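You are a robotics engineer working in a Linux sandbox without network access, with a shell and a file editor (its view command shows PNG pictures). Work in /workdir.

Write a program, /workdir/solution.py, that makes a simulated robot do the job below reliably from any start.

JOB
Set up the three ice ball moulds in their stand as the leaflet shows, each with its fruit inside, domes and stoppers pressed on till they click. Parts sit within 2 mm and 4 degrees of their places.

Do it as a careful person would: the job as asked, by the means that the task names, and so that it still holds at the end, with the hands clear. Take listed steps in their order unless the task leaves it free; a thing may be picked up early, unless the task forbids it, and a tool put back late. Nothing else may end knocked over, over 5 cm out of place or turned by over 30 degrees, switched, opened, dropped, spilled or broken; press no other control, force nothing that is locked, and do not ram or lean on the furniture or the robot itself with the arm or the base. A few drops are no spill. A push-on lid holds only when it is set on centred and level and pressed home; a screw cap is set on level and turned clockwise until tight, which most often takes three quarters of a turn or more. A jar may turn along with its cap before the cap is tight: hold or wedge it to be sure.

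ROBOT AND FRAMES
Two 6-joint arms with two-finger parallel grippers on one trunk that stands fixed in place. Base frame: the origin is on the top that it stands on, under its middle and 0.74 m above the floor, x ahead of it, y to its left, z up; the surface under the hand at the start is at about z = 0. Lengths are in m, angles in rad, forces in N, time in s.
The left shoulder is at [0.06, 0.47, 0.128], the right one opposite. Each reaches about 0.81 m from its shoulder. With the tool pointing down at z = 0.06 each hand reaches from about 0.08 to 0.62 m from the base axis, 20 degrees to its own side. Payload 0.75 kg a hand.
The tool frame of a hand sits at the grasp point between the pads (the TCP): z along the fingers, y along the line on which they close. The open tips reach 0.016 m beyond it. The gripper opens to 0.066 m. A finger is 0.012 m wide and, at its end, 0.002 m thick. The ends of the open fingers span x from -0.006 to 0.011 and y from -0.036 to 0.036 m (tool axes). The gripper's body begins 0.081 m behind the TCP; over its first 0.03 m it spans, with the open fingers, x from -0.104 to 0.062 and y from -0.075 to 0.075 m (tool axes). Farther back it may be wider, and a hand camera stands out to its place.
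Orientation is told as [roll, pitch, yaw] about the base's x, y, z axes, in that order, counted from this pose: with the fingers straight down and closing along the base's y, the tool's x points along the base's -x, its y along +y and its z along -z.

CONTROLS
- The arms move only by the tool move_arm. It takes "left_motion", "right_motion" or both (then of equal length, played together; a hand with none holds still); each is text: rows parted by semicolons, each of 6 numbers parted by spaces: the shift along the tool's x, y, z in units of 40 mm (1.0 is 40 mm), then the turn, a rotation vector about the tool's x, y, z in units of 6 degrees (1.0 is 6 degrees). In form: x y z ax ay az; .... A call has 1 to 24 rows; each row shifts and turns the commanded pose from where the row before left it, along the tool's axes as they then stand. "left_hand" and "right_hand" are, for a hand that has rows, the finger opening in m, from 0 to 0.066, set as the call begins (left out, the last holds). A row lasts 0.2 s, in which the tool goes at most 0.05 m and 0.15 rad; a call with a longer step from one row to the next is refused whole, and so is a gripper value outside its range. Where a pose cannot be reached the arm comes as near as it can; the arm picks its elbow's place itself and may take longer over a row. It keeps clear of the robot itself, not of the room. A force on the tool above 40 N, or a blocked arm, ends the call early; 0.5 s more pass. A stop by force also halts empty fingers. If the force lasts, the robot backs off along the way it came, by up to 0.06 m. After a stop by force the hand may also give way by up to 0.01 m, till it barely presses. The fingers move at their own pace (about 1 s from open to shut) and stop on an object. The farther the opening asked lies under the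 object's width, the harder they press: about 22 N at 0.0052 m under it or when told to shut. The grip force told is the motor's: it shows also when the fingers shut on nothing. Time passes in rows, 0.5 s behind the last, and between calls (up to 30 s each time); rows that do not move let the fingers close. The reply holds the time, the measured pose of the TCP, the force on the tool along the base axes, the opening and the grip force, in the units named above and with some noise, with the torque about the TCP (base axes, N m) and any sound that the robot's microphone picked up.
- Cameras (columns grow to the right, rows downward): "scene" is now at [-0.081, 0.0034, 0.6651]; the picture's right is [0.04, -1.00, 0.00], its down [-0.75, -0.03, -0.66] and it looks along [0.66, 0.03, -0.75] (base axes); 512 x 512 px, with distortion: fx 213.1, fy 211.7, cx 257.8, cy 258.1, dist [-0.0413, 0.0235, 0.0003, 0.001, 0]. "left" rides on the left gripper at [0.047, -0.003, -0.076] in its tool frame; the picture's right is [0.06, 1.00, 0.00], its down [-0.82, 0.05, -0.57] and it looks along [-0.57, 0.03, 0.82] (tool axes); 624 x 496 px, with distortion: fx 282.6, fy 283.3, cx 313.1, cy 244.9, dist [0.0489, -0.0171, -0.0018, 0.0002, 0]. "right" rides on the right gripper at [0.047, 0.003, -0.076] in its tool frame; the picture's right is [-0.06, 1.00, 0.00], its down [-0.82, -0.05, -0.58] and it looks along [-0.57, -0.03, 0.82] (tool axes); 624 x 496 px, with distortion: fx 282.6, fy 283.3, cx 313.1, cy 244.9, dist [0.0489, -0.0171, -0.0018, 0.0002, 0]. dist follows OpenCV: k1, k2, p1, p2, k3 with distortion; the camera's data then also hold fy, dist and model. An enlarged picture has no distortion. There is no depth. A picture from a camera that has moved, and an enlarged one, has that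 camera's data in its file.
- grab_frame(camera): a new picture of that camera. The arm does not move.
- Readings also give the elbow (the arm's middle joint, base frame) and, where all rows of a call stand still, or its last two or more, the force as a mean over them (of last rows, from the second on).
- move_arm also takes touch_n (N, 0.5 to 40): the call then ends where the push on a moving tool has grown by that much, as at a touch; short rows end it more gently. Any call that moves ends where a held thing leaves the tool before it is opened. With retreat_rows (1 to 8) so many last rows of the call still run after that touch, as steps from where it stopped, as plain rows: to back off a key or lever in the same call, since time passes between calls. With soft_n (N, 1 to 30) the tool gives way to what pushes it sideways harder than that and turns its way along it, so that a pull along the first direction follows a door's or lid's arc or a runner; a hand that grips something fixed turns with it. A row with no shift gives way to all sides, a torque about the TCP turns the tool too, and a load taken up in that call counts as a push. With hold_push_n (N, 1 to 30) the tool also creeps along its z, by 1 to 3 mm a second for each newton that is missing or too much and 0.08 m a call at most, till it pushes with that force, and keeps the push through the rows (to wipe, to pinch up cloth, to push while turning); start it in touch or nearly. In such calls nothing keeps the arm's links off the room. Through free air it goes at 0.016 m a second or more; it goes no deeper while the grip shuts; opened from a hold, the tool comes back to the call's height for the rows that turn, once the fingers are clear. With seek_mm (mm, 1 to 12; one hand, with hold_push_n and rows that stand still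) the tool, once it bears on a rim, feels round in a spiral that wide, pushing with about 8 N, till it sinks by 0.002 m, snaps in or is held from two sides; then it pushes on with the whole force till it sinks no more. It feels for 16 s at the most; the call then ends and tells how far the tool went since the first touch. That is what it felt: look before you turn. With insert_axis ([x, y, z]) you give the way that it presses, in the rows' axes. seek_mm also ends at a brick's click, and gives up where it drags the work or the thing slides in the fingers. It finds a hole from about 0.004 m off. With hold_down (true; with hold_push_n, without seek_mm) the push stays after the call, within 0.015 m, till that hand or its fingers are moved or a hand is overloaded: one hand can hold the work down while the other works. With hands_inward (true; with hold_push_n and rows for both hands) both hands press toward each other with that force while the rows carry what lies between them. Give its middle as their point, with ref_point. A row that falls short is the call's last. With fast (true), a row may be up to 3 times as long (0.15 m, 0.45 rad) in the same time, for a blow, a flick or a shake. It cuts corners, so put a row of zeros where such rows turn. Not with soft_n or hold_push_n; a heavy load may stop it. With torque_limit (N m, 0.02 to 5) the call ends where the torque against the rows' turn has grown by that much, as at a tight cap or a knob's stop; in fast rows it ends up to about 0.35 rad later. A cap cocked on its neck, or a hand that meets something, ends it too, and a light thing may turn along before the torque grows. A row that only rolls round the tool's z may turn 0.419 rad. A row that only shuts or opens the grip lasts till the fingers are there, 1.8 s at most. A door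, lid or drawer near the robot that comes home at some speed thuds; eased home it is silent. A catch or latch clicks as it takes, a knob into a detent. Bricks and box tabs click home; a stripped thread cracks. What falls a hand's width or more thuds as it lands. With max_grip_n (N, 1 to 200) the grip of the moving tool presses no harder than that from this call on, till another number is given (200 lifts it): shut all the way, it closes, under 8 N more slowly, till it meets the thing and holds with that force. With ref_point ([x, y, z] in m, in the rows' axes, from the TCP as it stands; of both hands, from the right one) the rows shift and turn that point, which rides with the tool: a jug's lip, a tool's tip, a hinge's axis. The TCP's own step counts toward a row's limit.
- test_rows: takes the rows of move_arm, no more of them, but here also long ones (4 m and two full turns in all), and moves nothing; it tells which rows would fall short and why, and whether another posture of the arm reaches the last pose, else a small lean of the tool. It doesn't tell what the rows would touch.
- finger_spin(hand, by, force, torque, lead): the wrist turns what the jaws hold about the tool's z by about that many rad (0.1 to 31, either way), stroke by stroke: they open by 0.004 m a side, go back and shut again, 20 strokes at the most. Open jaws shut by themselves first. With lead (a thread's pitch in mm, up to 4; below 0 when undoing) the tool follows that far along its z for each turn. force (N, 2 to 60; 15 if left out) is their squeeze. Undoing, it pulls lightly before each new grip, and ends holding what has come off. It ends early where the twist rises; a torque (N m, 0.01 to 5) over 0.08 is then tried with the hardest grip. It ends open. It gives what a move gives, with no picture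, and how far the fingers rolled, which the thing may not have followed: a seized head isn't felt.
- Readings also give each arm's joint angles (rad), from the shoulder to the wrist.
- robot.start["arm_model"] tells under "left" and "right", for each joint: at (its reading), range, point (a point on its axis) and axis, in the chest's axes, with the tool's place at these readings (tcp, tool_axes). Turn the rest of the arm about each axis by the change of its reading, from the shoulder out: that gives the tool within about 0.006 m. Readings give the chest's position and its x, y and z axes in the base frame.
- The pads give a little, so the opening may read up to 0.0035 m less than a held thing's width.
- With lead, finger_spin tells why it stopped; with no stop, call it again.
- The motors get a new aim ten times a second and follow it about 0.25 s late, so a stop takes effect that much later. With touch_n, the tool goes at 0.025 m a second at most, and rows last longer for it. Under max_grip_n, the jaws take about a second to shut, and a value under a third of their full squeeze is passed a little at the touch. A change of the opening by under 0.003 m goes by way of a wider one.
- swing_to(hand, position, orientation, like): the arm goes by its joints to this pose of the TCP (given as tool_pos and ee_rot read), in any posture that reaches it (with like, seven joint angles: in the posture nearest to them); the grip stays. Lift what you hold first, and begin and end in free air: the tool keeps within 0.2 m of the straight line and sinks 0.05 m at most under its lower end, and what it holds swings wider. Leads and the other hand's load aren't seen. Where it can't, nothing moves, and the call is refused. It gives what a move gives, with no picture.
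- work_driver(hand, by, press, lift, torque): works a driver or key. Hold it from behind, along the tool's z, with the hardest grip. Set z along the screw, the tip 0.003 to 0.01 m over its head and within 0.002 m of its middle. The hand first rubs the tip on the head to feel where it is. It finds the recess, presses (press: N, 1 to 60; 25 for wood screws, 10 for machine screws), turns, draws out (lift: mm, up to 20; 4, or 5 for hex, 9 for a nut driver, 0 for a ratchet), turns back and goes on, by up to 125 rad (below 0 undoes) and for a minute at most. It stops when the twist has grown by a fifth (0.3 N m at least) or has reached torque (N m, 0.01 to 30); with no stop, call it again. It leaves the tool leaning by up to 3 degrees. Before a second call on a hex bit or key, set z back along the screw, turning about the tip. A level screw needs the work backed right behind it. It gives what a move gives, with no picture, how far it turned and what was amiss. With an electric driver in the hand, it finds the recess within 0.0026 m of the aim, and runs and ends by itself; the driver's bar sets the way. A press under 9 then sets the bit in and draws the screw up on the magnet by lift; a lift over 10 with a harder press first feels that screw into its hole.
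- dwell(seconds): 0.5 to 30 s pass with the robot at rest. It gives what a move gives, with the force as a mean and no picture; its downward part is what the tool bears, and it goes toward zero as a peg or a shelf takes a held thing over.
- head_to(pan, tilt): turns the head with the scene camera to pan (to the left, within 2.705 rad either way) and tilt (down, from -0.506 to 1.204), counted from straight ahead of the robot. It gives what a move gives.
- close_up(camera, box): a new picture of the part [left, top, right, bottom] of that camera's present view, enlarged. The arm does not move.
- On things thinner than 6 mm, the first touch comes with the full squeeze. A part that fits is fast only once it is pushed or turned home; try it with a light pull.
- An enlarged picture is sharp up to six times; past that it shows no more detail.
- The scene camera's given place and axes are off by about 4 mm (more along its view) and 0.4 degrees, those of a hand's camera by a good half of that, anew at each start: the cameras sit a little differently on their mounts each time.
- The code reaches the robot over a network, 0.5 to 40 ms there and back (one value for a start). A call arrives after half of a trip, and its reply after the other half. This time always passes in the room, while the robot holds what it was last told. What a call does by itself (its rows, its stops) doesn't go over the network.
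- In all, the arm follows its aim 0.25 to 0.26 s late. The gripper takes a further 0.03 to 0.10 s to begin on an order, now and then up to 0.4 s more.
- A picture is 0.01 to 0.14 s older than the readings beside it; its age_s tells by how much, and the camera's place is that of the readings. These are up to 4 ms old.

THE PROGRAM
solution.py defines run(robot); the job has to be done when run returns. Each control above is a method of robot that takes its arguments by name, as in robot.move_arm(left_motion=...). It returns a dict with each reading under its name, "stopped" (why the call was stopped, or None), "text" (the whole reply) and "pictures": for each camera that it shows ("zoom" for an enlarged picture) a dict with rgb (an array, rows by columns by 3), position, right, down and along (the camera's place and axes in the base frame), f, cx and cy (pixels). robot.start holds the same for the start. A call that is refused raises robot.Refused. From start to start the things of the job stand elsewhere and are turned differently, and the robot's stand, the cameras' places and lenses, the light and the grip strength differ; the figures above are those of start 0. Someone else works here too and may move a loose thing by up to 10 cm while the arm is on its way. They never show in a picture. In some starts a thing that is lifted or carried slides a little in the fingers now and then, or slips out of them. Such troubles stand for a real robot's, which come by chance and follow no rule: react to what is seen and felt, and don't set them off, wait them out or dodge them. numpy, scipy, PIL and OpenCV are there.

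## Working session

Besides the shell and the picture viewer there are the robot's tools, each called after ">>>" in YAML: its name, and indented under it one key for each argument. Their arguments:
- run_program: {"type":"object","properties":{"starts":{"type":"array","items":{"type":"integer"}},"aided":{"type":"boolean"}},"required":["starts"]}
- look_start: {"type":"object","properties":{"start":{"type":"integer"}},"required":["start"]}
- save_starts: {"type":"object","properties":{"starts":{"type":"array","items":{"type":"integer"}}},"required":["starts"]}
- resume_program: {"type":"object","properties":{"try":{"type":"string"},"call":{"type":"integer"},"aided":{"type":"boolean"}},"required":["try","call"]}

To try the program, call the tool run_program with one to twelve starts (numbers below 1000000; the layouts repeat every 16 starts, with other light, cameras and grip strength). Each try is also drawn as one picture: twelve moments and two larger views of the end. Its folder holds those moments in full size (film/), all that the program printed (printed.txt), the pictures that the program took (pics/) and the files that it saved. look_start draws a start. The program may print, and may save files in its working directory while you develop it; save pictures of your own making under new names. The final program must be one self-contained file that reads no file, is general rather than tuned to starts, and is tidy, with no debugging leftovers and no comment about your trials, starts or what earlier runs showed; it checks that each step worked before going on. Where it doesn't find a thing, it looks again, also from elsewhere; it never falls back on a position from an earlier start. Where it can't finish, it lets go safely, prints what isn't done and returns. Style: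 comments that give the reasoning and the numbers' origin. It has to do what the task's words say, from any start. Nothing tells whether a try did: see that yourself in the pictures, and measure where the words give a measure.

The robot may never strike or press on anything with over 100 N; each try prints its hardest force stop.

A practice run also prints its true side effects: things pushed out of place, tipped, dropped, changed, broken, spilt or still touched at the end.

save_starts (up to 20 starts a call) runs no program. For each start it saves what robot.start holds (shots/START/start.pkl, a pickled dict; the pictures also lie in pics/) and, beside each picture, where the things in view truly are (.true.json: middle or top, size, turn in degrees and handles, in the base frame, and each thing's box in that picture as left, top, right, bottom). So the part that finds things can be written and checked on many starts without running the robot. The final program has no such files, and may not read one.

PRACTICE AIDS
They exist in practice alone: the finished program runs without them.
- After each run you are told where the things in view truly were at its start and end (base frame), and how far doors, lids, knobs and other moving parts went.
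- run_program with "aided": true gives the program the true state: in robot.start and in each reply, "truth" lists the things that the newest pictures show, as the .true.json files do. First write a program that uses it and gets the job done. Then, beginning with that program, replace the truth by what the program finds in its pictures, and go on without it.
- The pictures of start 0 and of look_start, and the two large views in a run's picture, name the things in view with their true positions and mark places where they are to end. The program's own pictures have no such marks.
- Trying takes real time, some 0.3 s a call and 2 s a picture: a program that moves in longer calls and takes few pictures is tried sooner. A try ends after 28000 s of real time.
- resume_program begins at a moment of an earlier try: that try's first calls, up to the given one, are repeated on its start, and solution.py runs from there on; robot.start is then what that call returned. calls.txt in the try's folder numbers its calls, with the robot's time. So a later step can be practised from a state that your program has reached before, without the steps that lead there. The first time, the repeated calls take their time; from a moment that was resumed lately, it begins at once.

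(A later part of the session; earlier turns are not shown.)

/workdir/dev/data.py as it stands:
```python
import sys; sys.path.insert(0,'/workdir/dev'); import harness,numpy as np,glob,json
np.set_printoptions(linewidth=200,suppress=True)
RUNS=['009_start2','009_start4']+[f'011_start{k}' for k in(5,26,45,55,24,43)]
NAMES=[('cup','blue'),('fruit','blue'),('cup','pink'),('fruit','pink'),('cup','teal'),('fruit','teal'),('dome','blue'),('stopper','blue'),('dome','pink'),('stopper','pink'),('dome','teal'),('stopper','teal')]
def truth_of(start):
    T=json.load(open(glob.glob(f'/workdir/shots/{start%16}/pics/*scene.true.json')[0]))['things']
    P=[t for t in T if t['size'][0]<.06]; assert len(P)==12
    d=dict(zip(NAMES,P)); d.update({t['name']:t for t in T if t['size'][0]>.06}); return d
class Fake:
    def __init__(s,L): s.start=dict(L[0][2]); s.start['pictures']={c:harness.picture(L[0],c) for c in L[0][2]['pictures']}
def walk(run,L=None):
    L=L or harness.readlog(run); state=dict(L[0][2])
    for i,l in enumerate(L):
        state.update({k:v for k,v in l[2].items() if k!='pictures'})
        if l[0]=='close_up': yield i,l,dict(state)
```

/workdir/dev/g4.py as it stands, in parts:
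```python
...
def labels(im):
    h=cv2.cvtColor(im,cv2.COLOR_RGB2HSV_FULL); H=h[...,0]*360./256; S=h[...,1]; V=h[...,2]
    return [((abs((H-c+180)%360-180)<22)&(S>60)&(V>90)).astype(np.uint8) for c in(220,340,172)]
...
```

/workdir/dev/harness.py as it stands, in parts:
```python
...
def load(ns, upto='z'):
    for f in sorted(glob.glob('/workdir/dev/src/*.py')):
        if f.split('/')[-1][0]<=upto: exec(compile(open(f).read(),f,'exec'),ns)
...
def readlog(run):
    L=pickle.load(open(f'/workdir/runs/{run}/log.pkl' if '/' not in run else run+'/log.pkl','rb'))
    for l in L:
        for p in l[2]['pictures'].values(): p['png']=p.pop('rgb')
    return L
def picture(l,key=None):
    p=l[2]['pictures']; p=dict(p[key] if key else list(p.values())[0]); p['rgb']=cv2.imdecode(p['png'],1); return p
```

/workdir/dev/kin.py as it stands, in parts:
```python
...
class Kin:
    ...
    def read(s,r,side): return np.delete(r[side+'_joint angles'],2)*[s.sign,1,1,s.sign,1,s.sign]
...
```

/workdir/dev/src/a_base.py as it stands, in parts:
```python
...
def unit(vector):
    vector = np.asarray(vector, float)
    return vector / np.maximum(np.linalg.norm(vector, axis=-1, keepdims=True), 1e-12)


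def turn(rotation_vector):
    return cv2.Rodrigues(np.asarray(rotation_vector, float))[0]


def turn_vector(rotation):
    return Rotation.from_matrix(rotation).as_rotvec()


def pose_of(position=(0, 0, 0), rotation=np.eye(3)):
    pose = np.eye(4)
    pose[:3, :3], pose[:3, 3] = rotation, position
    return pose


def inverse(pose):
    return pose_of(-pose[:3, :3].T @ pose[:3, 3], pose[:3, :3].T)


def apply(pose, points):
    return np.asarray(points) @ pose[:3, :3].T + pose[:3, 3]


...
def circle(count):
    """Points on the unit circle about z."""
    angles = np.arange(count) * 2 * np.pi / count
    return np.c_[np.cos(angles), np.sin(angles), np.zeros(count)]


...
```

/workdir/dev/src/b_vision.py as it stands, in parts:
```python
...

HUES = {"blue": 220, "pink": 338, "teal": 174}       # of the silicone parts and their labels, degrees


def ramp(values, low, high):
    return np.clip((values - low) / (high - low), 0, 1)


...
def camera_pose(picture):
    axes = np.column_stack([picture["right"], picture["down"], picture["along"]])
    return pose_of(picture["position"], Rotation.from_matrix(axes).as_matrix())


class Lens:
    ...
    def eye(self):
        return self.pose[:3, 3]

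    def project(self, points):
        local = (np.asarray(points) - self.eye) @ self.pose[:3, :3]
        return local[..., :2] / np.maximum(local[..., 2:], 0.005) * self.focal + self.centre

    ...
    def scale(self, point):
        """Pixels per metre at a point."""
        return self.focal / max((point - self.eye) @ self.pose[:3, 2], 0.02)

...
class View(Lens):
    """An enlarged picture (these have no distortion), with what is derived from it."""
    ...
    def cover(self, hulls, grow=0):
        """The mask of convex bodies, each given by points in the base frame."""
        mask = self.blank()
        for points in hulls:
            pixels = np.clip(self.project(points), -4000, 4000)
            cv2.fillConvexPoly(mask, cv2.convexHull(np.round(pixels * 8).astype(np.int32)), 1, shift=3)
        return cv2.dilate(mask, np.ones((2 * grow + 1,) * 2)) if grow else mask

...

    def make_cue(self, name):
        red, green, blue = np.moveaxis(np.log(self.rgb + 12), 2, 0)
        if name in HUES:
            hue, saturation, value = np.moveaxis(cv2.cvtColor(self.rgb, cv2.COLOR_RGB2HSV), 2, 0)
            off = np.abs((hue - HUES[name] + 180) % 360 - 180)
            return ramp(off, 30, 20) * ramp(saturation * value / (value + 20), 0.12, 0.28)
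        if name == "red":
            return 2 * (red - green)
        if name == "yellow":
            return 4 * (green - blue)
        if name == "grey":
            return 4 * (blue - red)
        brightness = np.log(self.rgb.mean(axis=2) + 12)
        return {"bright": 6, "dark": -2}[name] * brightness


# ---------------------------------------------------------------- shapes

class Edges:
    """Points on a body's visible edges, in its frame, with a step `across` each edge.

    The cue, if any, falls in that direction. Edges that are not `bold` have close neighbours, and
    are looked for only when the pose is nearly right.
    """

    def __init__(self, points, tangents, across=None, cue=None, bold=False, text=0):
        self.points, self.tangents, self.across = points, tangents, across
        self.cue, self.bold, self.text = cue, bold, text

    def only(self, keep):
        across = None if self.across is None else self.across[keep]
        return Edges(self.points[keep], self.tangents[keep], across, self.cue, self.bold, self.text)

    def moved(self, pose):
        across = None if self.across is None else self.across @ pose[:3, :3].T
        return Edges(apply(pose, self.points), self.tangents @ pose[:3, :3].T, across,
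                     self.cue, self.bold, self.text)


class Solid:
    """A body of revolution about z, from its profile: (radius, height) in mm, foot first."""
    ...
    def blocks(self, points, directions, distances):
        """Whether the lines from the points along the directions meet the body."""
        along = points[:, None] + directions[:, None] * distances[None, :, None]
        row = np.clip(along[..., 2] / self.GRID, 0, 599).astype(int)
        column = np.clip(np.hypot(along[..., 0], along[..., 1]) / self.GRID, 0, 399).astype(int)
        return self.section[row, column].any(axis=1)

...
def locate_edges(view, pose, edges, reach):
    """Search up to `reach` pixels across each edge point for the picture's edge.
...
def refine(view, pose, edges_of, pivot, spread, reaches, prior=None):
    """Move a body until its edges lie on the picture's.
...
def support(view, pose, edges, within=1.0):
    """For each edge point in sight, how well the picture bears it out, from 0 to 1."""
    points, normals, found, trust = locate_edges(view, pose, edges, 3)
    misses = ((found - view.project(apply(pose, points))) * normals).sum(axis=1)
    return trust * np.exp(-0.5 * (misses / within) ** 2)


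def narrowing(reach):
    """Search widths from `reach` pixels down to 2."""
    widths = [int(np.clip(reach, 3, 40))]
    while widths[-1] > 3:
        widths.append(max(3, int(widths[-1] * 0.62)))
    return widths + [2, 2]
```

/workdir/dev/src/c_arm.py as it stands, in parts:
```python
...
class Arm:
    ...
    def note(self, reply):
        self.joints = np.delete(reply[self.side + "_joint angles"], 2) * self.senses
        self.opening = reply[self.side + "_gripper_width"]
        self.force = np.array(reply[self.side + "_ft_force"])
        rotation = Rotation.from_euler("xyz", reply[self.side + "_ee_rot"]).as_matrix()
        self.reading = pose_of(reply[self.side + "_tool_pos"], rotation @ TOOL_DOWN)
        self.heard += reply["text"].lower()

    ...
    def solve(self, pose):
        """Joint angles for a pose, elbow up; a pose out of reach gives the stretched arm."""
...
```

```bash
cd /workdir/dev; python3 - <<'E'
s=open('src/b_vision.py').read()
a=s.index('    def make_cue'); b=s.index('# ---------------------------------------------------------------- shapes')
s=s[:a]+'''    def make_cue(self, name):
        # Ratios of the channels hardly change with shade and exposure. Wood has a redness of
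        # about 0.25 and a yellowness of 0.35; pink 0.7 and -0.3; blue -0.45 for both; teal -0.9 and 0.
        red, green, blue = np.moveaxis(np.log(self.rgb + 12), 2, 0)
        redness, yellowness = red - green, green - blue
        if name == "blue":
            return ramp(-redness - 2 * yellowness, -0.2, 0.6) * ramp(redness, 0.4, 0.15)
        if name == "pink":
            return ramp(redness - 1.5 * yellowness, 0.05, 0.5) * ramp(redness, -0.05, 0.12)
        if name == "teal":
            return ramp(-redness, -0.05, 0.45)
        if name == "red":
            return ramp(redness, 0.4, 0.9)
        if name == "yellow":
            return 4 * yellowness
        if name == "grey":
            return 4 * (blue - red)
        return {"bright": 6, "dark": -2}[name] * np.log(self.rgb.mean(axis=2) + 12)

    def patches(self, colour):
        """The mask of what has a silicone part's colour (pink takes in the cherry too)."""
        if colour == "pink":
            return (self.cue("pink") > 0.6).astype(np.uint8)
        hue, saturation, value = np.moveaxis(cv2.cvtColor(self.rgb, cv2.COLOR_RGB2HSV), 2, 0)
        low, high = (199, 255) if colour == "blue" else (135, 199)
        return ((hue >= low) & (hue < high) & (saturation * value > 0.22 * (value + 30))).astype(np.uint8)


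'''+s[b:]
s=s.replace('''HUES = {"blue": 220, "pink": 338, "teal": 174}       # of the silicone parts and their labels, degrees


''','')
open('src/b_vision.py','w').write(s)
E
cat > src/b_vision2.py <<'E'


# ---------------------------------------------------------------- the stand

# The leaflet: from the robot's left, blue takes the cherry, pink the melon ball, teal the grape.
COLOURS = ("blue", "pink", "teal")
# The stand's frame lies on the table under its middle, with x pointing away from the labels.
SOCKETS = {colour: np.array([5, y, 10]) * MM for colour, y in zip(COLOURS, (76, 0, -76))}
PLATE = np.array([47, 116, 10]) * MM                 # half its width and length, and its top
RING = Solid([(28.9, 0), (32.45, 0), (32.45, 14), (29.9, 14), (28.9, 13), (28.9, 0)], creases=[2, 4])
LABEL_HALF = np.array([7, 28]) * MM


def label_middle(colour):
    return np.array([-37 * MM, SOCKETS[colour][1], 10.4 * MM])


def rectangle(middle, half):
    return middle + np.array([[1, 1, 0], [-1, 1, 0], [-1, -1, 0], [1, -1, 0]]) * [half[0], half[1], 0]


def polygon_edges(corners, spacing, **kind):
    """The edges of a level polygon whose corners run anticlockwise."""
    points, tangents = [], []
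    for start, end in zip(corners, np.roll(corners, -1, axis=0)):
        count = int(np.linalg.norm(end - start) / spacing)
        points.append(start + (end - start) * np.linspace(0, 1, count + 2)[1:-1, None])
        tangents.append(np.tile(unit(end - start), (count, 1)))
    points, tangents = np.vstack(points), np.vstack(tangents)
    return Edges(points, tangents, np.cross(tangents, UP), **kind)


def stand_edges(eye, mounted):
    """The edges of the stand, and of the parts in it: (solid, colour, pose in the stand) each."""
    rings = [(RING, None, pose_of(socket)) for socket in SOCKETS.values()]
    groups = [(None, polygon_edges(rectangle(label_middle(colour), LABEL_HALF), 2.2 * MM,
                                   cue=colour, bold=True, text=1.6 * MM)) for colour in COLOURS]
    plate = polygon_edges(rectangle(np.zeros(3), PLATE), 7 * MM, cue="grey")
    turned_away = ((eye - plate.points) * plate.across).sum(axis=1) < 0
    plate.points[turned_away, 2] = PLATE[2]
    groups.append((None, plate))
    for body in rings:
        for radius, height, sense in ((32.45 * MM, 14 * MM, 1), (28.9 * MM, 13 * MM, -1)):
            out = circle(40)
            points = body[2][:3, 3] + radius * out + height * UP
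            # A ring's top is brighter than its walls; against the plate it hardly shows.
            wall_in_sight = (unit(eye - points) * out * sense).sum(axis=1) > 0.12
            groups.append((body, Edges(points, np.cross(UP, out), out * sense, "bright").only(wall_in_sight)))
    for body in mounted:
        solid, colour, pose = body
        groups += [(body, edges.moved(pose)) for edges in solid.edges(apply(inverse(pose), eye), colour)]
    seen = []
    for owner, edges in groups:
        clear = np.ones(len(edges.points), bool)
        for body in rings + mounted:
            if body is not owner:
                solid, _, pose = body
                local = apply(inverse(pose), edges.points)
                near = clear & (np.hypot(local[:, 0], local[:, 1]) < 0.09)
                sight = unit(apply(inverse(pose), eye) - local[near])
                clear[near] = ~solid.blocks(local[near], sight, np.arange(0, 0.1, 1.5 * MM))
        seen.append(edges.only(clear))
    return seen


def fit_stand(view, guess, mounted, spread, reach):
    """The stand's pose near a guess, the information on it, and how well the picture bears it out."""
    groups = stand_edges(apply(inverse(guess), view.eye), mounted)
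    pivot = label_middle("pink")
    widths = narrowing(reach * view.scale(guess[:3, 3]))
    rough, _ = refine(view, guess, lambda eye: groups, pivot, spread, [width for width in widths if width > 4])
    groups = stand_edges(apply(inverse(rough), view.eye), mounted)
    fits = []
    # The labels lie on one line, which leaves the turn about it to the finer edges: try several.
    for rock in np.array([0, -1, 1]) * min(spread[4], 3 * DEG):
        start = rough @ pose_of(pivot, turn([0, rock, 0])) @ pose_of(-pivot)
        pose, information = refine(view, start, lambda eye: groups, pivot, spread, (5, 4, 3, 2, 2), guess)
        borne = np.concatenate([support(view, pose, edges) for edges in groups])
        fits.append((pose, information, borne.sum() / (len(borne) + 30)))
    return max(fits, key=lambda fit: fit[2])


# ---------------------------------------------------------------- the fingers

# One finger in the tool frame, with y counted outward from its pad: the corners of the tip, and
# the lines that run back from them (measured in the hand cameras' pictures).
TIP_FRONT, TIP_BACK = np.array([8.0, 0.3, 16]) * MM, np.array([-1.75, 0, 16]) * MM
BACK_LINE, OUTER_LINE = np.array([-20.45, 5.7, -56]) * MM, np.array([5.8, 15, -31]) * MM
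TIPS = np.array([3, 0, 16]) * MM                     # the point between the fingertips


def both_fingers(points, opening):
    points = np.asarray(points) + [0, opening / 2, 0]
    return points, points * [1, -1, 1]


def finger_hulls(opening):
    return both_fingers([TIP_FRONT, TIP_BACK, TIP_BACK + 1.3 * BACK_LINE, TIP_FRONT + 1.3 * OUTER_LINE,
                         np.array([14, 60, -45]) * MM, np.array([-20, 60, -55]) * MM], opening)


def finger_edges(opening):
    lines = [(np.array([7.5, 0, 16]) * MM, np.array([-9.25, 0, 0]) * MM, [0, -1, 0], np.linspace(0.2, 0.8, 8)),
             (TIP_BACK, BACK_LINE, [0, -1, 0], np.linspace(0.05, 0.9, 25)),
             (np.array([8.3, 0.6, 16]) * MM, OUTER_LINE, [1, 0, 1], np.linspace(0.05, 0.9, 25))]
    points = np.vstack([start + run * shares[:, None] for start, run, _, shares in lines])
    tangents = np.vstack([np.tile(unit(run), (len(shares), 1)) for _, run, _, shares in lines])
    across = np.vstack([np.tile(unit(out), (len(shares), 1)) for _, _, out, shares in lines])
    return Edges(np.vstack(both_fingers(points, opening)), np.vstack(both_fingers(tangents, 0)),
                 np.vstack(both_fingers(across, 0)), "dark", bold=True)
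E
cat > h3.py <<'E'
from data import *; harness.load(globals()); import pickle,time
def draw(v,pose,groups):
    im=v.rgb.astype(np.uint8).copy(); im[v.hidden>0]//=2
    for e in groups:
        pts,n,f,t=locate_edges(v,pose,e,3); s=support(v,pose,e)
        for u,q in zip(v.project(apply(pose,pts)),s): cv2.circle(im,tuple(np.round(u*8).astype(int)),10,(0,255,0) if q>.5 else (255,0,0),-1,cv2.LINE_AA,3)
    return im
if __name__=='__main__':
  out=[]; ims=[]
  for run in RUNS+['010_start1']:
    L=harness.readlog(run); F=Fake(L); T=truth_of(int(run.split('start')[1])); S=pose_of(np.array(T['ice mould stand']['centre'])*[1,1,0])
    A={s:Arm(F,s) for s in('left','right')}; mount={s:inverse(A[s].reading)@camera_pose(F.start['pictures'][s]) for s in A}
    for i,l,st in walk(run,L):
        if l[3][0]=='survey': continue
        s=l[3][1]; a=A[s]; a.note(st); p=harness.picture(l)
        if l[3][0]=='fingers':
            v=View(p,mount[s]); e=finger_edges(a.opening); P,_=refine(v,np.eye(4),lambda eye:[e],mount[s][:3,3],[.003]*3+[.003]*3,narrowing(25))
            mount[s]=inverse(P)@mount[s]; print(run,s,'fingers',support(v,P,e).mean().round(2),(P[:3,3]*1000).round(1),(turn_vector(P[:3,:3])/DEG).round(2))
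        elif l[3][2]=='stand':
            v=View(p,a.pose@mount[s]); v.hidden|=v.cover([apply(a.pose,h) for h in finger_hulls(a.opening)],4)
            t0=time.time(); P,I,q=fit_stand(v,S,[],[.012]*3+[.06]*3,.02); t0=time.time()-t0
            true=S@inverse(P)@a.pose; C=np.sqrt(np.diag(np.linalg.inv(I)))
            print('  ',round(q,2),((true[:3,3]-a.pose[:3,3])*1000).round(1),(turn_vector(true[:3,:3]@a.pose[:3,:3].T)/DEG).round(1),'dq',((a.solve(true)-a.joints)*1000).round(),'sd',(C[:3]*1000).round(1),(C[3:]/DEG).round(1))
            ims.append((q,draw(v,P,stand_edges(apply(inverse(P),v.eye),[])))); out.append((run,s,q,a.joints,true))
  print(t0); ims.sort(key=lambda x:x[0]); k=[0,1,2,3,5,8,12,20,40]; ims=[ims[j][1] for j in k]
  cv2.imwrite('/workdir/view/a.png',np.vstack([np.hstack(ims[i:i+3]) for i in(0,3,6)])[...,::-1]); pickle.dump(out,open('cal2.pkl','wb'))
E
python3 h3.py
```

```text
009_start2 left fingers 0.99 [0.9 2.4 2.4] [ 0.08 -0.04 -0.03]
   0.71 [ 1.9  4.9 -0.7] [ 1.8 -1.2 -1.6] dq [-5. -0.  4. 32. 13. 16.] sd [0.1 0.1 0.4] [0.2 0.3 0.1]
   0.71 [ 3.3  4.  -1.7] [ 2.   0.  -1.7] dq [  3.  16. -19.  18.  34.  28.] sd [0.1 0.1 0.2] [0.1 0.2 0.1]
   0.74 [ 3.2  4.  -1.2] [ 1.7 -0.6 -1.5] dq [  1.  11. -15.  21.  27.  26.] sd [0.1 0.1 0.2] [0.1 0.3 0.1]
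   0.74 [ 3.3  4.8 -1.3] [ 1.6 -0.4 -1.5] dq [ 2.  7. -8. 20. 23. 27.] sd [0.1 0.1 0.2] [0.1 0.3 0.1]
009_start2 right fingers 0.99 [-3.4  2.   3.2] [ 0.12 -0.04 -0.27]
   0.77 [  3.9 -10.2   0.9] [-2.1  1.4  3.4] dq [-20.   4. -13.  17.  55. -81.] sd [0.  0.1 0.2] [0.1 0.2 0. ]
   0.54 [ 3.8 -9.8  3. ] [-2.8  0.2  2.4] dq [ -8.  -1.  -8. -17.  49. -50.] sd [0.2 0.1 0.2] [0.2 0.4 0.1]
   0.7 [ 2.  -9.5  1.8] [-1.8  0.1  3.2] dq [ -6.  -8.   9. -17.  28. -57.] sd [0.2 0.1 0.7] [0.4 0.4 0.1]
   0.77 [  2.5 -10.3   1.1] [-2.3  1.6  3.4] dq [-15.   4.  -9.   4.  52. -76.] sd [0.1 0.2 0.2] [0.1 0.2 0.1]
009_start4 left fingers 0.97 [-1.2  0.1  1.9] [0.11 0.01 0.06]
   0.7 [-2.7 -6.7  0.5] [-1.  -0.6  6.6] dq [ -15.   -5.    5.   -1.  -29. -128.] sd [0.1 0.1 0.1] [0.1 0.2 0.1]
   0.77 [-3.7 -7.1  2.5] [-1.4 -1.   6.8] dq [ -15.   -9.    4.   -4.  -24. -133.] sd [0.1 0.1 0.2] [0.2 0.2 0.1]
   0.67 [-4.3 -5.8  1.4] [-2.2 -0.4  6.5] dq [  -9.  -17.   26.   -6.  -46. -123.] sd [0.1 0.1 0.3] [0.2 0.3 0.1]
   0.67 [-3.7 -6.2  1. ] [-1.2 -1.1  6.7] dq [ -18.  -15.   18.    2.  -42. -132.] sd [0.1 0.1 0.2] [0.1 0.3 0.1]
009_start4 right fingers 0.99 [-0.2  0.8  4. ] [ 0.03  0.04 -0.14]
   0.69 [ 2.2 -6.9  0.7] [-0.7  2.6  0.3] dq [-23.   1.  -4.  33.  29. -39.] sd [0.1 0.1 0.4] [0.3 0.3 0.1]
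   0.68 [ 2.6 -7.2  1.3] [-0.5  2.3  0.3] dq [-24.  -1.  -2.  32.  30. -38.] sd [0.1 0.2 0.2] [0.1 0.2 0.1]
   0.72 [ 2.4 -7.   1. ] [-0.5  2.1  0.7] dq [-21.  -3.   2.  27.  24. -39.] sd [0.1 0.1 0.4] [0.2 0.4 0.1]
   0.72 [ 3.1 -6.6  1.8] [-0.9  2.3  0.5] dq [-23.   6. -15.  28.  41. -37.] sd [0.1 0.1 0.2] [0.2 0.2 0.1]
011_start5 left fingers 0.99 [ 4.5  1.  -0.8] [-0.01  0.09  0.11]
   0.75 [2.  6.2 1.5] [ 1.6 -0.4  0.8] dq [  3.  -2.  -1.  20.  23. -19.] sd [0.1 0.1 0.2] [0.2 0.3 0.1]
   0.73 [1.2 5.8 1.7] [ 1.4 -1.1  0.9] dq [ -3. -11.  14.  27.  10. -21.] sd [0.1 0.1 0.4] [0.2 0.3 0.1]
   0.67 [2.6 5.3 1.7] [1.8 0.9 0.7] dq [ 10.   9. -20.   2.  46.  -6.] sd [0.1 0.1 0.1] [0.1 0.1 0.1]
   0.73 [2.  6.3 0.7] [ 1.4 -1.1  0.9] dq [ -2. -11.  16.  28.   8. -20.] sd [0.1 0.1 0.4] [0.2 0.3 0.1]
011_start5 right fingers 0.95 [-0.5  2.7  0.6] [ 0.05  0.08 -0.2 ]
   0.65 [-1.3 -1.5  2.9] [ 1.   2.1 -3.7] dq [-15.  -9.   4.  42.   6.  35.] sd [0.1 0.1 0.2] [0.1 0.4 0.1]
   0.7 [-1.2 -1.4  2.8] [ 0.6  2.4 -3.1] dq [-17.  -2.  -5.  45.  16.  26.] sd [0.1 0.1 0.2] [0.2 0.3 0.1]
   0.7 [-3.  -0.6  4.3] [ 0.5  0.8 -3. ] dq [ -4. -16.  15.  21.  -5.  45.] sd [0.1 0.1 0.7] [0.4 0.5 0.1]
   0.67 [-1.4 -1.3  2.5] [ 0.8  2.4 -3.3] dq [-16.  -5.  -1.  45.  11.  27.] sd [0.1 0.1 0.1] [0.1 0.2 0.1]
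011_start26 left fingers 0.97 [-0.3 -1.4  4.8] [0.12 0.06 0.  ]
   0.62 [-1.3 -0.6  5. ] [-0.2 -0.4  1. ] dq [ -5.  -8.  -6.   3.  11. -24.] sd [0.1 0.2 0.5] [0.4 0.5 0.1]
   0.73 [-0.4 -0.4  0.5] [-0.9  0.6  1.1] dq [  5.  -8.  13. -16. -16. -12.] sd [0.1 0.1 0.2] [0.1 0.2 0.1]
   0.75 [-0.3  0.1  0.5] [-1.   1.   1.1] dq [  8. -10.  16. -23. -16.  -8.] sd [0.1 0.1 0.2] [0.2 0.3 0.1]
   0.73 [-0.8 -1.   1.2] [-0.8  0.6  1.1] dq [  3.  -6.   6. -15. -10. -14.] sd [0.1 0.1 0.3] [0.2 0.4 0.1]
011_start26 right fingers 0.99 [ 1.2  3.7 -0.4] [-0.13 -0.03  0.07]
   0.72 [-2.   0.6  0.1] [ 0.3 -0.5 -1.1] dq [  7.  -6.   9.  -7. -11.  28.] sd [0.1 0.1 0.3] [0.3 0.3 0.1]
   0.75 [-1.   0.1  0.6] [-0.2 -0.2 -1.3] dq [ 4. -0. -2. -5.  4. 28.] sd [0.1 0.1 0.2] [0.1 0.2 0. ]
   0.75 [0.1 0.9 1. ] [-0.4 -0.1 -1.3] dq [  2.   6. -13.  -3.  12.  26.] sd [0.1 0.1 0.3] [0.2 0.3 0.1]
   0.75 [-0.5 -0.   1. ] [-0.2 -0.3 -1.4] dq [ 4. -1. -2. -6.  5. 30.] sd [0.1 0.1 0.2] [0.1 0.2 0.1]
011_start45 left fingers 0.96 [ 0.8 -1.   0.8] [0.06 0.08 0.17]
   0.69 [ 4.2  2.  -1.7] [ 3.  -3.1 -0.9] dq [-18.  24. -39.  72.  39. -14.] sd [0.  0.1 0.2] [0.2 0.3 0. ]
   0.58 [ 4.6  2.9 -2.3] [ 1.2 -3.  -1.7] dq [-11.  -4.  14.  57. -13.   7.] sd [0.2 0.1 0.3] [0.2 0.3 0.1]
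   0.74 [5.6 2.2 0.3] [ 2.7 -3.4 -1.6] dq [-23.  10.  -9.  80.  14. -23.] sd [0.1 0.1 0.3] [0.1 0.3 0.1]
   0.71 [ 4.9  1.6 -0.2] [ 2.5 -2.8 -0.7] dq [-13.  22. -35.  61.  36.  -5.] sd [0.1 0.1 0.1] [0.1 0.2 0.1]
011_start45 right fingers 0.99 [-1.7  0.6 -0.5] [ 0.03  0.01 -0.1 ]
   0.7 [-1.3  8.7  0.7] [ 0.1 -4.2  2.9] dq [ 36.   0.  -5. -67. -30.   2.] sd [0.1 0.1 0.1] [0.1 0.2 0.1]
   0.78 [-1.3  8.7  3. ] [ 0.5 -4.3  3. ] dq [ 36.  -6.   4. -67. -35.  -2.] sd [0.1 0.1 0.3] [0.1 0.3 0. ]
   0.81 [-0.8  7.1  0.3] [ 0.2 -4.2  2.5] dq [ 34.  -5.   3. -64. -36.  -4.] sd [0.1 0.2 0.3] [0.1 0.3 0.1]
   0.78 [-1.   8.3  1.4] [ 0.2 -3.6  2.9] dq [ 32.   3.  -9. -57. -24.  -8.] sd [0.1 0.1 0.2] [0.2 0.3 0.1]
011_start55 left fingers 0.99 [ 2.7 -3.3  2.3] [0.15 0.02 0.04]
   0.64 [-0.5  6.3  5.6] [-0.5  3.6  2.2] dq [ 27. -16.  14. -60.  21.  -3.] sd [0.1 0.1 0.4] [0.3 0.4 0.1]
   0.7 [-3.3  3.1  3.4] [-0.7  3.2  3. ] dq [ 23.  -5.  -4. -55.  30. -12.] sd [0.2 0.1 0.8] [0.5 0.5 0.2]
   0.68 [-1.6  4.1  4.5] [-1.3  3.5  3.1] dq [ 34. -10.   2. -68.  25.   5.] sd [0.1 0.1 0.2] [0.1 0.3 0.1]
   0.76 [-0.9  6.6  3.8] [-0.7  4.   2. ] dq [ 29. -15.  18. -68.  16.  -1.] sd [0.1 0.1 0.2] [0.1 0.3 0. ]
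011_start55 right fingers 0.99 [-0.2 -0.4  2.2] [-0.06  0.07 -0.05]
   0.68 [-4.5  0.7  1.1] [ 0.8 -0.3  1.5] dq [  7. -16.  23.   4. -23. -19.] sd [0.1 0.1 0.7] [0.4 0.5 0.1]
   0.78 [-3.1  0.5  2. ] [1.2 1.5 1.6] dq [ -7. -11.  11.  33.  -9. -42.] sd [0.1 0.1 0.5] [0.2 0.4 0.1]
   0.6 [-2.2  2.   6.3] [-0.5  0.2  1.4] dq [  6.   6. -31.  -1.  34. -19.] sd [0.1 0.2 0.4] [0.2 0.5 0.1]
   0.79 [-2.9  0.2  2. ] [1.2 1.  1.7] dq [ -4. -15.  19.  25. -17. -39.] sd [0.1 0.1 0.3] [0.1 0.2 0. ]
011_start24 left fingers 0.96 [3.  0.5 2.5] [ 0.14  0.05 -0.05]
   0.78 [-2.5 -9.4  3. ] [-1.6 -1.3  0.5] dq [-20.  -6.  -2.   6. -28. -31.] sd [0.1 0.1 0.2] [0.2 0.3 0.1]
   0.73 [-3.7 -9.5  1.7] [-1.3 -1.7  0.4] dq [-23.  -2.  -2.  17. -29. -36.] sd [0.1 0.1 0.3] [0.2 0.3 0.1]
   0.65 [-2.5 -9.7  2.3] [-0.7 -1.6  0.3] dq [-27.   1. -10.  21. -20. -42.] sd [0.3 0.1 0.9] [0.6 0.4 0.2]
   0.78 [-3.2 -9.   1.7] [-1.7 -1.1  0.4] dq [-16.  -4.  -1.   3. -30. -25.] sd [0.  0.1 0.1] [0.1 0.2 0. ]
011_start24 right fingers 0.98 [-1.   3.6  2.7] [ 0.03  0.04 -0.34]
   0.69 [-0.2  7.9 -0.4] [-0.1 -5.   0.9] dq [ 39.   3.   3. -83. -33.  45.] sd [0.2 0.2 0.8] [0.4 0.4 0.2]
   0.77 [-0.1  6.  -1.9] [-0.4 -4.5  0.9] dq [ 36.   1.   4. -78. -34.  41.] sd [0.1 0.1 0.4] [0.3 0.3 0.1]
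   0.77 [-0.1  6.3 -1.7] [-0.4 -4.8  1. ] dq [ 37.   1.   7. -82. -35.  42.] sd [0.1 0.1 0.2] [0.1 0.2 0.1]
   0.73 [-1.3  7.1 -2.5] [ 0.2 -4.9  0.6] dq [ 35.  -0.  13. -84. -46.  42.] sd [0.1 0.1 0.3] [0.1 0.3 0.1]
011_start43 left fingers 0.98 [-3.2  1.   2.5] [0.03 0.05 0.02]
   0.65 [-0.2 -0.9  0.5] [-0.2 -0.4  1.8] dq [ -3.  -2.   1.   5.  -5. -36.] sd [0.1 0.1 0.2] [0.1 0.2 0.1]
   0.77 [-0.  -0.9  0.4] [-0.1 -0.4  1.8] dq [ -3.  -1.  -0.   6.  -3. -36.] sd [0.  0.1 0.2] [0.1 0.2 0. ]
   0.77 [-0.3 -0.3  0.6] [ 0.1 -0.5  1.9] dq [ -4.  -3.   3.   7.  -4. -38.] sd [0.  0.1 0.2] [0.1 0.3 0. ]
   0.75 [ 0.3 -0.5 -0.3] [-0.  -0.3  1.8] dq [ -1.   1.  -1.   4.  -2. -34.] sd [0.  0.1 0.1] [0.1 0.2 0. ]
011_start43 right fingers 0.98 [ 0.4 -1.8  4.2] [ 0.   -0.05 -0.13]
   0.7 [-1.1  3.3 -0.3] [ 0.3 -1.2  2.1] dq [ 12.   1.  -0. -19. -13. -18.] sd [0.1 0.1 0.1] [0.1 0.3 0.1]
   0.76 [-2.4  2.6 -1.7] [ 0.4 -1.5  2. ] dq [ 17.  -5.  13. -25. -25. -11.] sd [0.1 0.1 0.2] [0.1 0.2 0. ]
   0.77 [-1.8  3.1 -0.9] [ 0.2 -1.3  1.9] dq [ 14.   1.   2. -21. -14. -13.] sd [0.  0.1 0.2] [0.2 0.3 0. ]
   0.72 [-1.9  2.7 -1.4] [ 0.3 -1.7  2.1] dq [ 17.  -2.  10. -28. -23.  -8.] sd [0.1 0.1 0.2] [0.1 0.2 0. ]
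   0.76 [-0.1 -5.1 -0.9] [-0.8 -3.8 -0.7] dq [-27. -13.  26.  57. -56. -35.] sd [0.  0.1 0.2] [0.1 0.3 0. ]
   0.77 [-1.1 -5.6 -0.6] [-1.  -4.2 -0.8] dq [-32. -16.  31.  63. -63. -39.] sd [0.  0.1 0.2] [0.1 0.2 0. ]
   0.77 [-0.9 -5.3 -0.5] [-1.  -4.3 -0.7] dq [-31. -17.  32.  63. -63. -39.] sd [0.  0.1 0.2] [0.1 0.3 0.1]
   0.76 [-1.2 -5.4 -0.3] [-1.  -4.3 -0.7] dq [-32. -18.  33.  63. -63. -41.] sd [0.1 0.1 0.2] [0.1 0.3 0.1]
   0.75 [ 0.3 -5.5 -0.9] [-0.9 -3.9 -0.6] dq [-27. -12.  25.  57. -57. -37.] sd [0.  0.1 0.2] [0.1 0.3 0. ]
   0.75 [ 0.2 -5.  -1.5] [-0.7 -3.5 -0.7] dq [-25.  -9.  21.  54. -51. -33.] sd [0.  0.1 0.2] [0.1 0.3 0. ]
   0.72 [ 0.5 -5.3 -1. ] [-0.8 -3.3 -0.8] dq [-23.  -8.  18.  50. -49. -29.] sd [0.  0.1 0.2] [0.1 0.2 0. ]
0.09133505821228027
```

View /workdir/view/a.png

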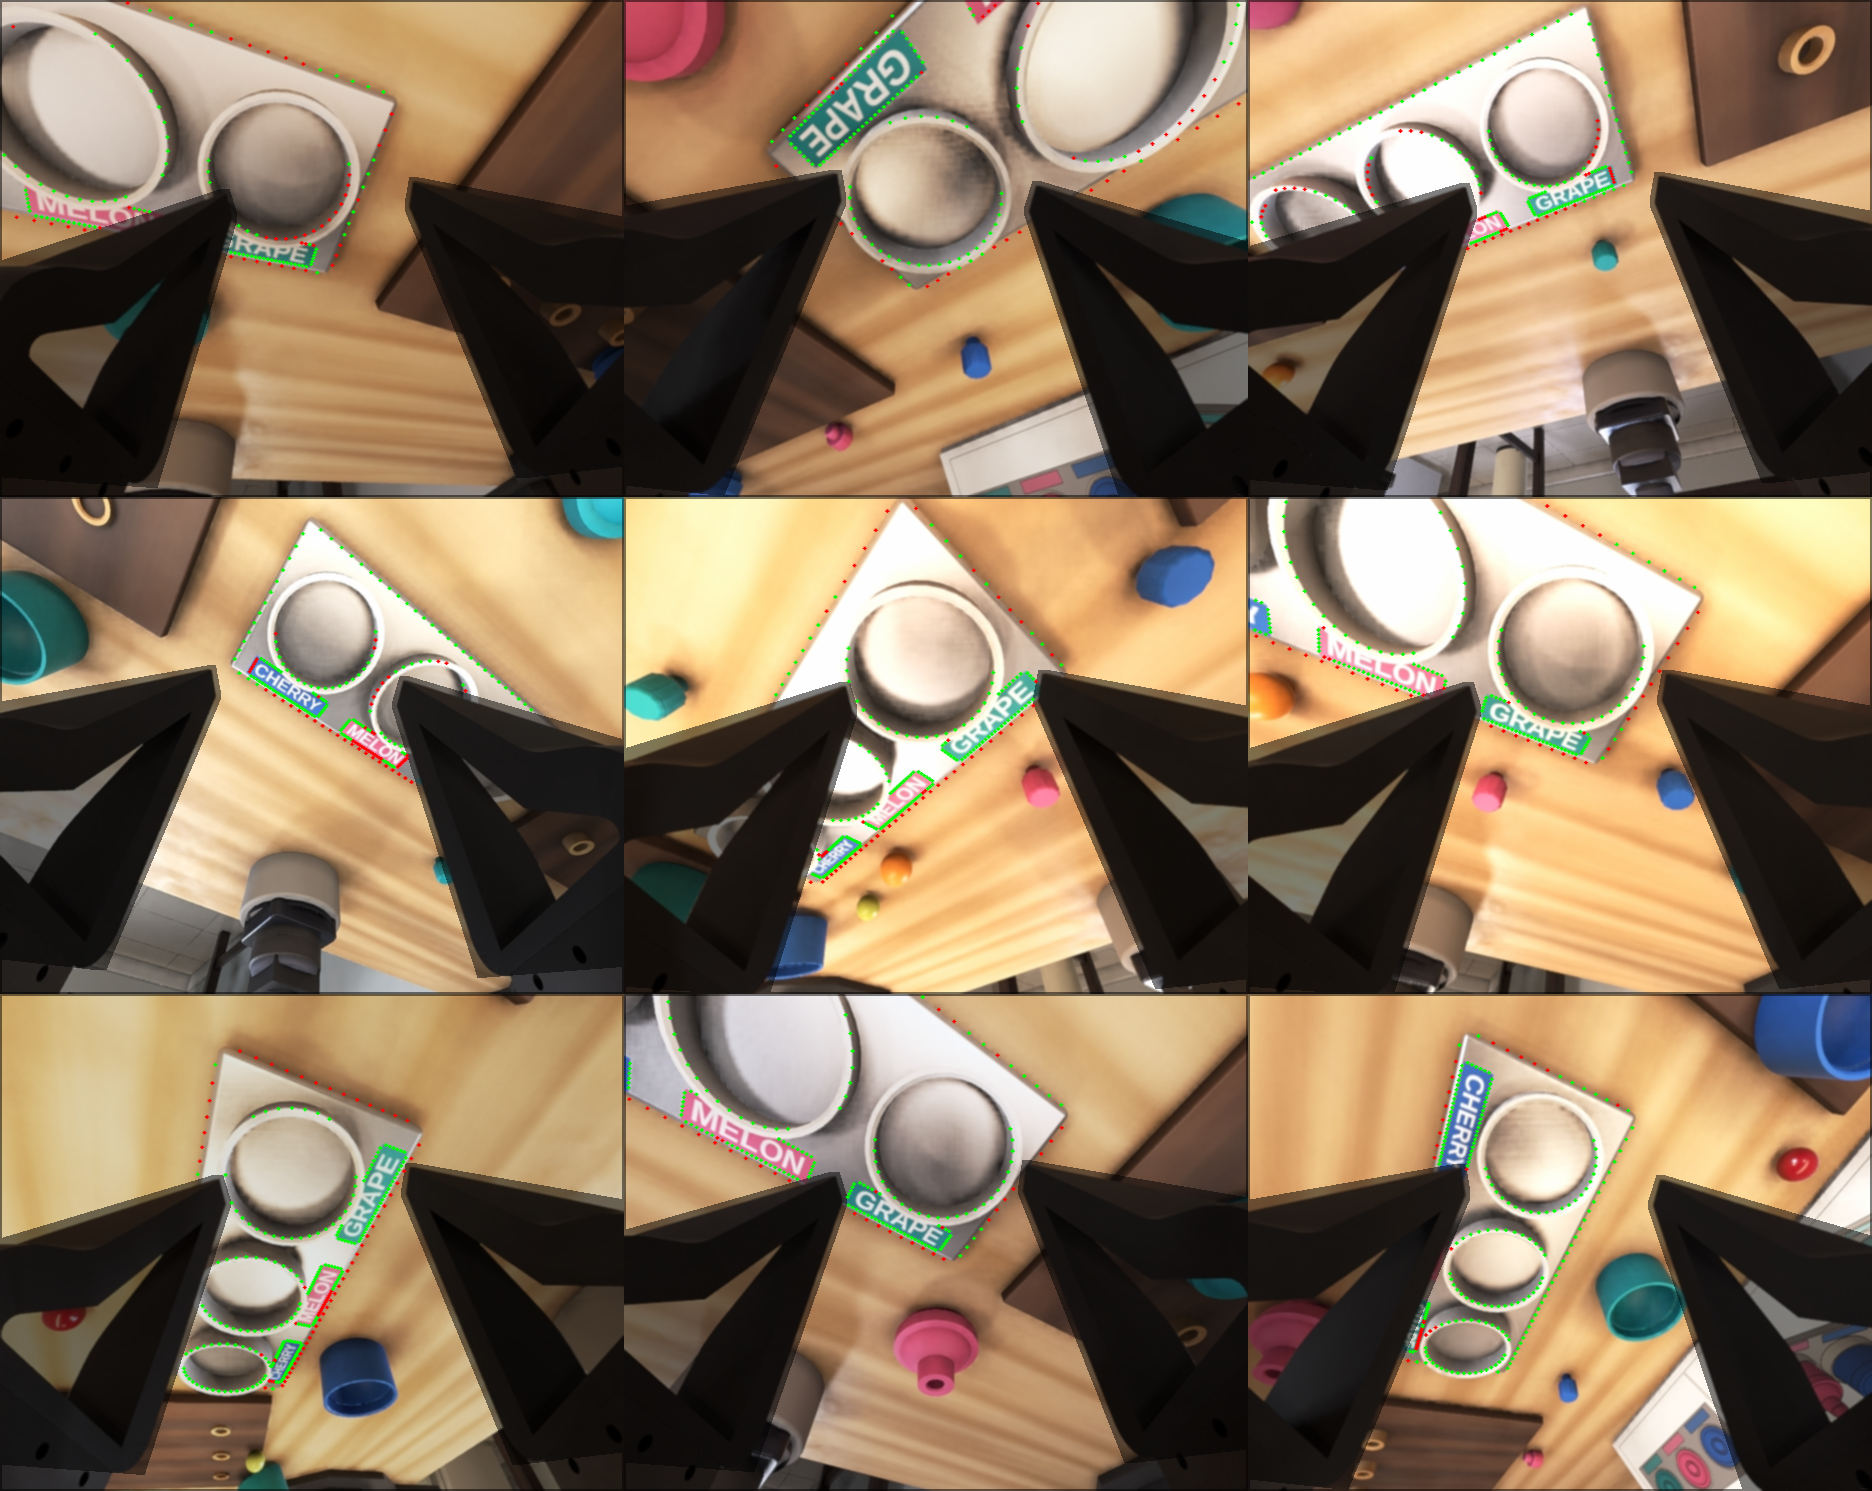

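```bash
cd /workdir/dev; cat > h4.py <<'E'
from data import *; harness.load(globals()); import pickle
from scipy.optimize import least_squares
from scipy.sparse import lil_matrix
V=[]
for run in RUNS:
    L=harness.readlog(run); F=Fake(L); T=truth_of(int(run.split('start')[1])); S=pose_of(np.array(T['ice mould stand']['centre'])*[1,1,0])
    A={s:Arm(F,s) for s in('left','right')}; mount={s:inverse(A[s].reading)@camera_pose(F.start['pictures'][s]) for s in A}
    for i,l,st in walk(run,L):
        if l[3][0]=='view' and l[3][2]=='stand':
            s=l[3][1]; a=A[s]; a.note(st); v=View(harness.picture(l),a.pose@mount[s]); v.hidden|=v.cover([apply(a.pose,h) for h in finger_hulls(a.opening)],12)
            P,I,q=fit_stand(v,S,[],[.012]*3+[.06]*3,.02); V.append([v,P])
names='lx lw ll ri zi ro phx phy pza pzf ri2 cx0'.split(); x0=np.array([-37,7,28,28.9,23,32.45,47,116,10,0,29.9,0.])
def model(x,eye):
    lx,lw,ll,ri,zi,ro,phx,phy,pza,pzf,ri2,cx0=x*MM; G=[]
    for c in COLOURS:
        e=polygon_edges(rectangle(np.zeros(3),LABEL_HALF),2.2*MM,cue=c,bold=True,text=1.6*MM); e.points=e.points*[lw/.007,ll/.028,1]+[lx,SOCKETS[c][1],.0104]; G.append(e)
    e=polygon_edges(rectangle(np.zeros(3),PLATE),7*MM,cue='grey'); aw=((eye-e.points)*e.across).sum(1)<0; e.points=e.points*[phx/.047,phy/.116,1]+[cx0,0,0]; e.points[:,2]=np.where(aw,pza,pzf); G.append(e)
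    for c in COLOURS:
        o=circle(40); S=SOCKETS[c]*[1,1,0]; w=(unit(eye-S-.029*o-.023*UP)*-o).sum(1)
        G.append(Edges(S+ri*o+zi*UP,np.cross(UP,o),-o,'bright').only(w>.12)); G.append(Edges(S+ro*o+.024*UP,np.cross(UP,o),o,'bright')); G.append(Edges(S+ri2*o+.024*UP,np.cross(UP,o),-o,'bright').only(w<-.1))
    return G
x=x0.copy()
for it in range(3):
    D=[]
    for v,P in V:
        eye=apply(inverse(P),v.eye); G=model(x,eye); d=[]
        for k,e in enumerate(G):
            pts,n,f,t=locate_edges(v,P,e,4 if it==0 else 3); idx=np.array([np.argmin(np.linalg.norm(e.points-p,axis=1)) for p in pts],int)
            ok=t>.5
            if k<4:
                for s in SOCKETS.values(): ok&=~RING.blocks(pts-s,unit(eye-pts),np.arange(0,.1,.001))
            d.append((idx[ok],n[ok],f[ok]))
        D.append((eye,d))
    def res(z,split=False):
        out=[]
        for j,((v,P),(eye,d)) in enumerate(zip(V,D)):
            y=z[12+6*j:][:6]; Q=P@pose_of(y[:3]*MM,turn(y[3:]*.01)); G=model(z[:12],eye)
            out.append([((f-v.project(apply(Q,e.points[i])))*n).sum(1) for e,(i,n,f) in zip(G,d)])
        if split: return out
        return np.concatenate([np.concatenate(o) for o in out]+[(z[:12]-x0)*.3])
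    z=np.r_[x,np.zeros(6*len(V))]; n=[sum(map(len,o)) for o in res(z,True)]; Sp=lil_matrix((sum(n)+12,len(z))); Sp[:,:12]=1; r=0
    for j,k in enumerate(n): Sp[r:r+k,12+6*j:18+6*j]=1; r+=k
    s=least_squares(res,z,jac_sparsity=Sp,loss='soft_l1',f_scale=.3,x_scale='jac',max_nfev=25); x=s.x[:12]; print(dict(zip(names,x.round(2).tolist())),np.median(abs(s.fun)))
    R=res(s.x,True); print([ (len(c:=np.concatenate([o[k] for o in R for k in ks])),np.median(abs(c)).round(2).item()) for ks in([0,1,2],[3],[4,7,10],[5,8,11],[6,9,12])])
    for j,vp in enumerate(V): y=s.x[12+6*j:][:6]; vp[1]=vp[1]@pose_of(y[:3]*MM,turn(y[3:]*.01))
    print(s.x[12:].reshape(-1,6).std(0).round(2))
E
time python3 h4.py
```

```text
{'lx': -37.02, 'lw': 6.97, 'll': 27.93, 'ri': 28.98, 'zi': 22.45, 'ro': 32.58, 'phx': 46.56, 'phy': 115.63, 'pza': 8.71, 'pzf': 2.14, 'ri2': 29.59, 'cx0': 0.12} 0.18417761872954796
[(6893, 0.17), (3225, 0.32), (2621, 0.1), (4148, 0.19), (887, 0.69)]
[0.17 0.23 0.4  0.3  0.69 0.11]
{'lx': -37.03, 'lw': 6.97, 'll': 27.92, 'ri': 28.99, 'zi': 22.44, 'ro': 32.58, 'phx': 46.52, 'phy': 115.55, 'pza': 8.7, 'pzf': 1.6, 'ri2': 29.52, 'cx0': 0.14} 0.16328349577856055
[(6883, 0.16), (3199, 0.3), (2607, 0.08), (4142, 0.15), (865, 0.58)]
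[0.09 0.06 0.24 0.25 0.14 0.1 ]
{'lx': -37.03, 'lw': 6.96, 'll': 27.92, 'ri': 28.99, 'zi': 22.45, 'ro': 32.58, 'phx': 46.5, 'phy': 115.51, 'pza': 8.69, 'pzf': 2.48, 'ri2': 29.51, 'cx0': 0.14} 0.16215581824492262
[(6885, 0.16), (3207, 0.3), (2613, 0.08), (4149, 0.15), (861, 0.58)]
[0.03 0.03 0.06 0.07 0.09 0.02]
real	0m42.287s
user	0m44.188s
sys	0m1.115s
```

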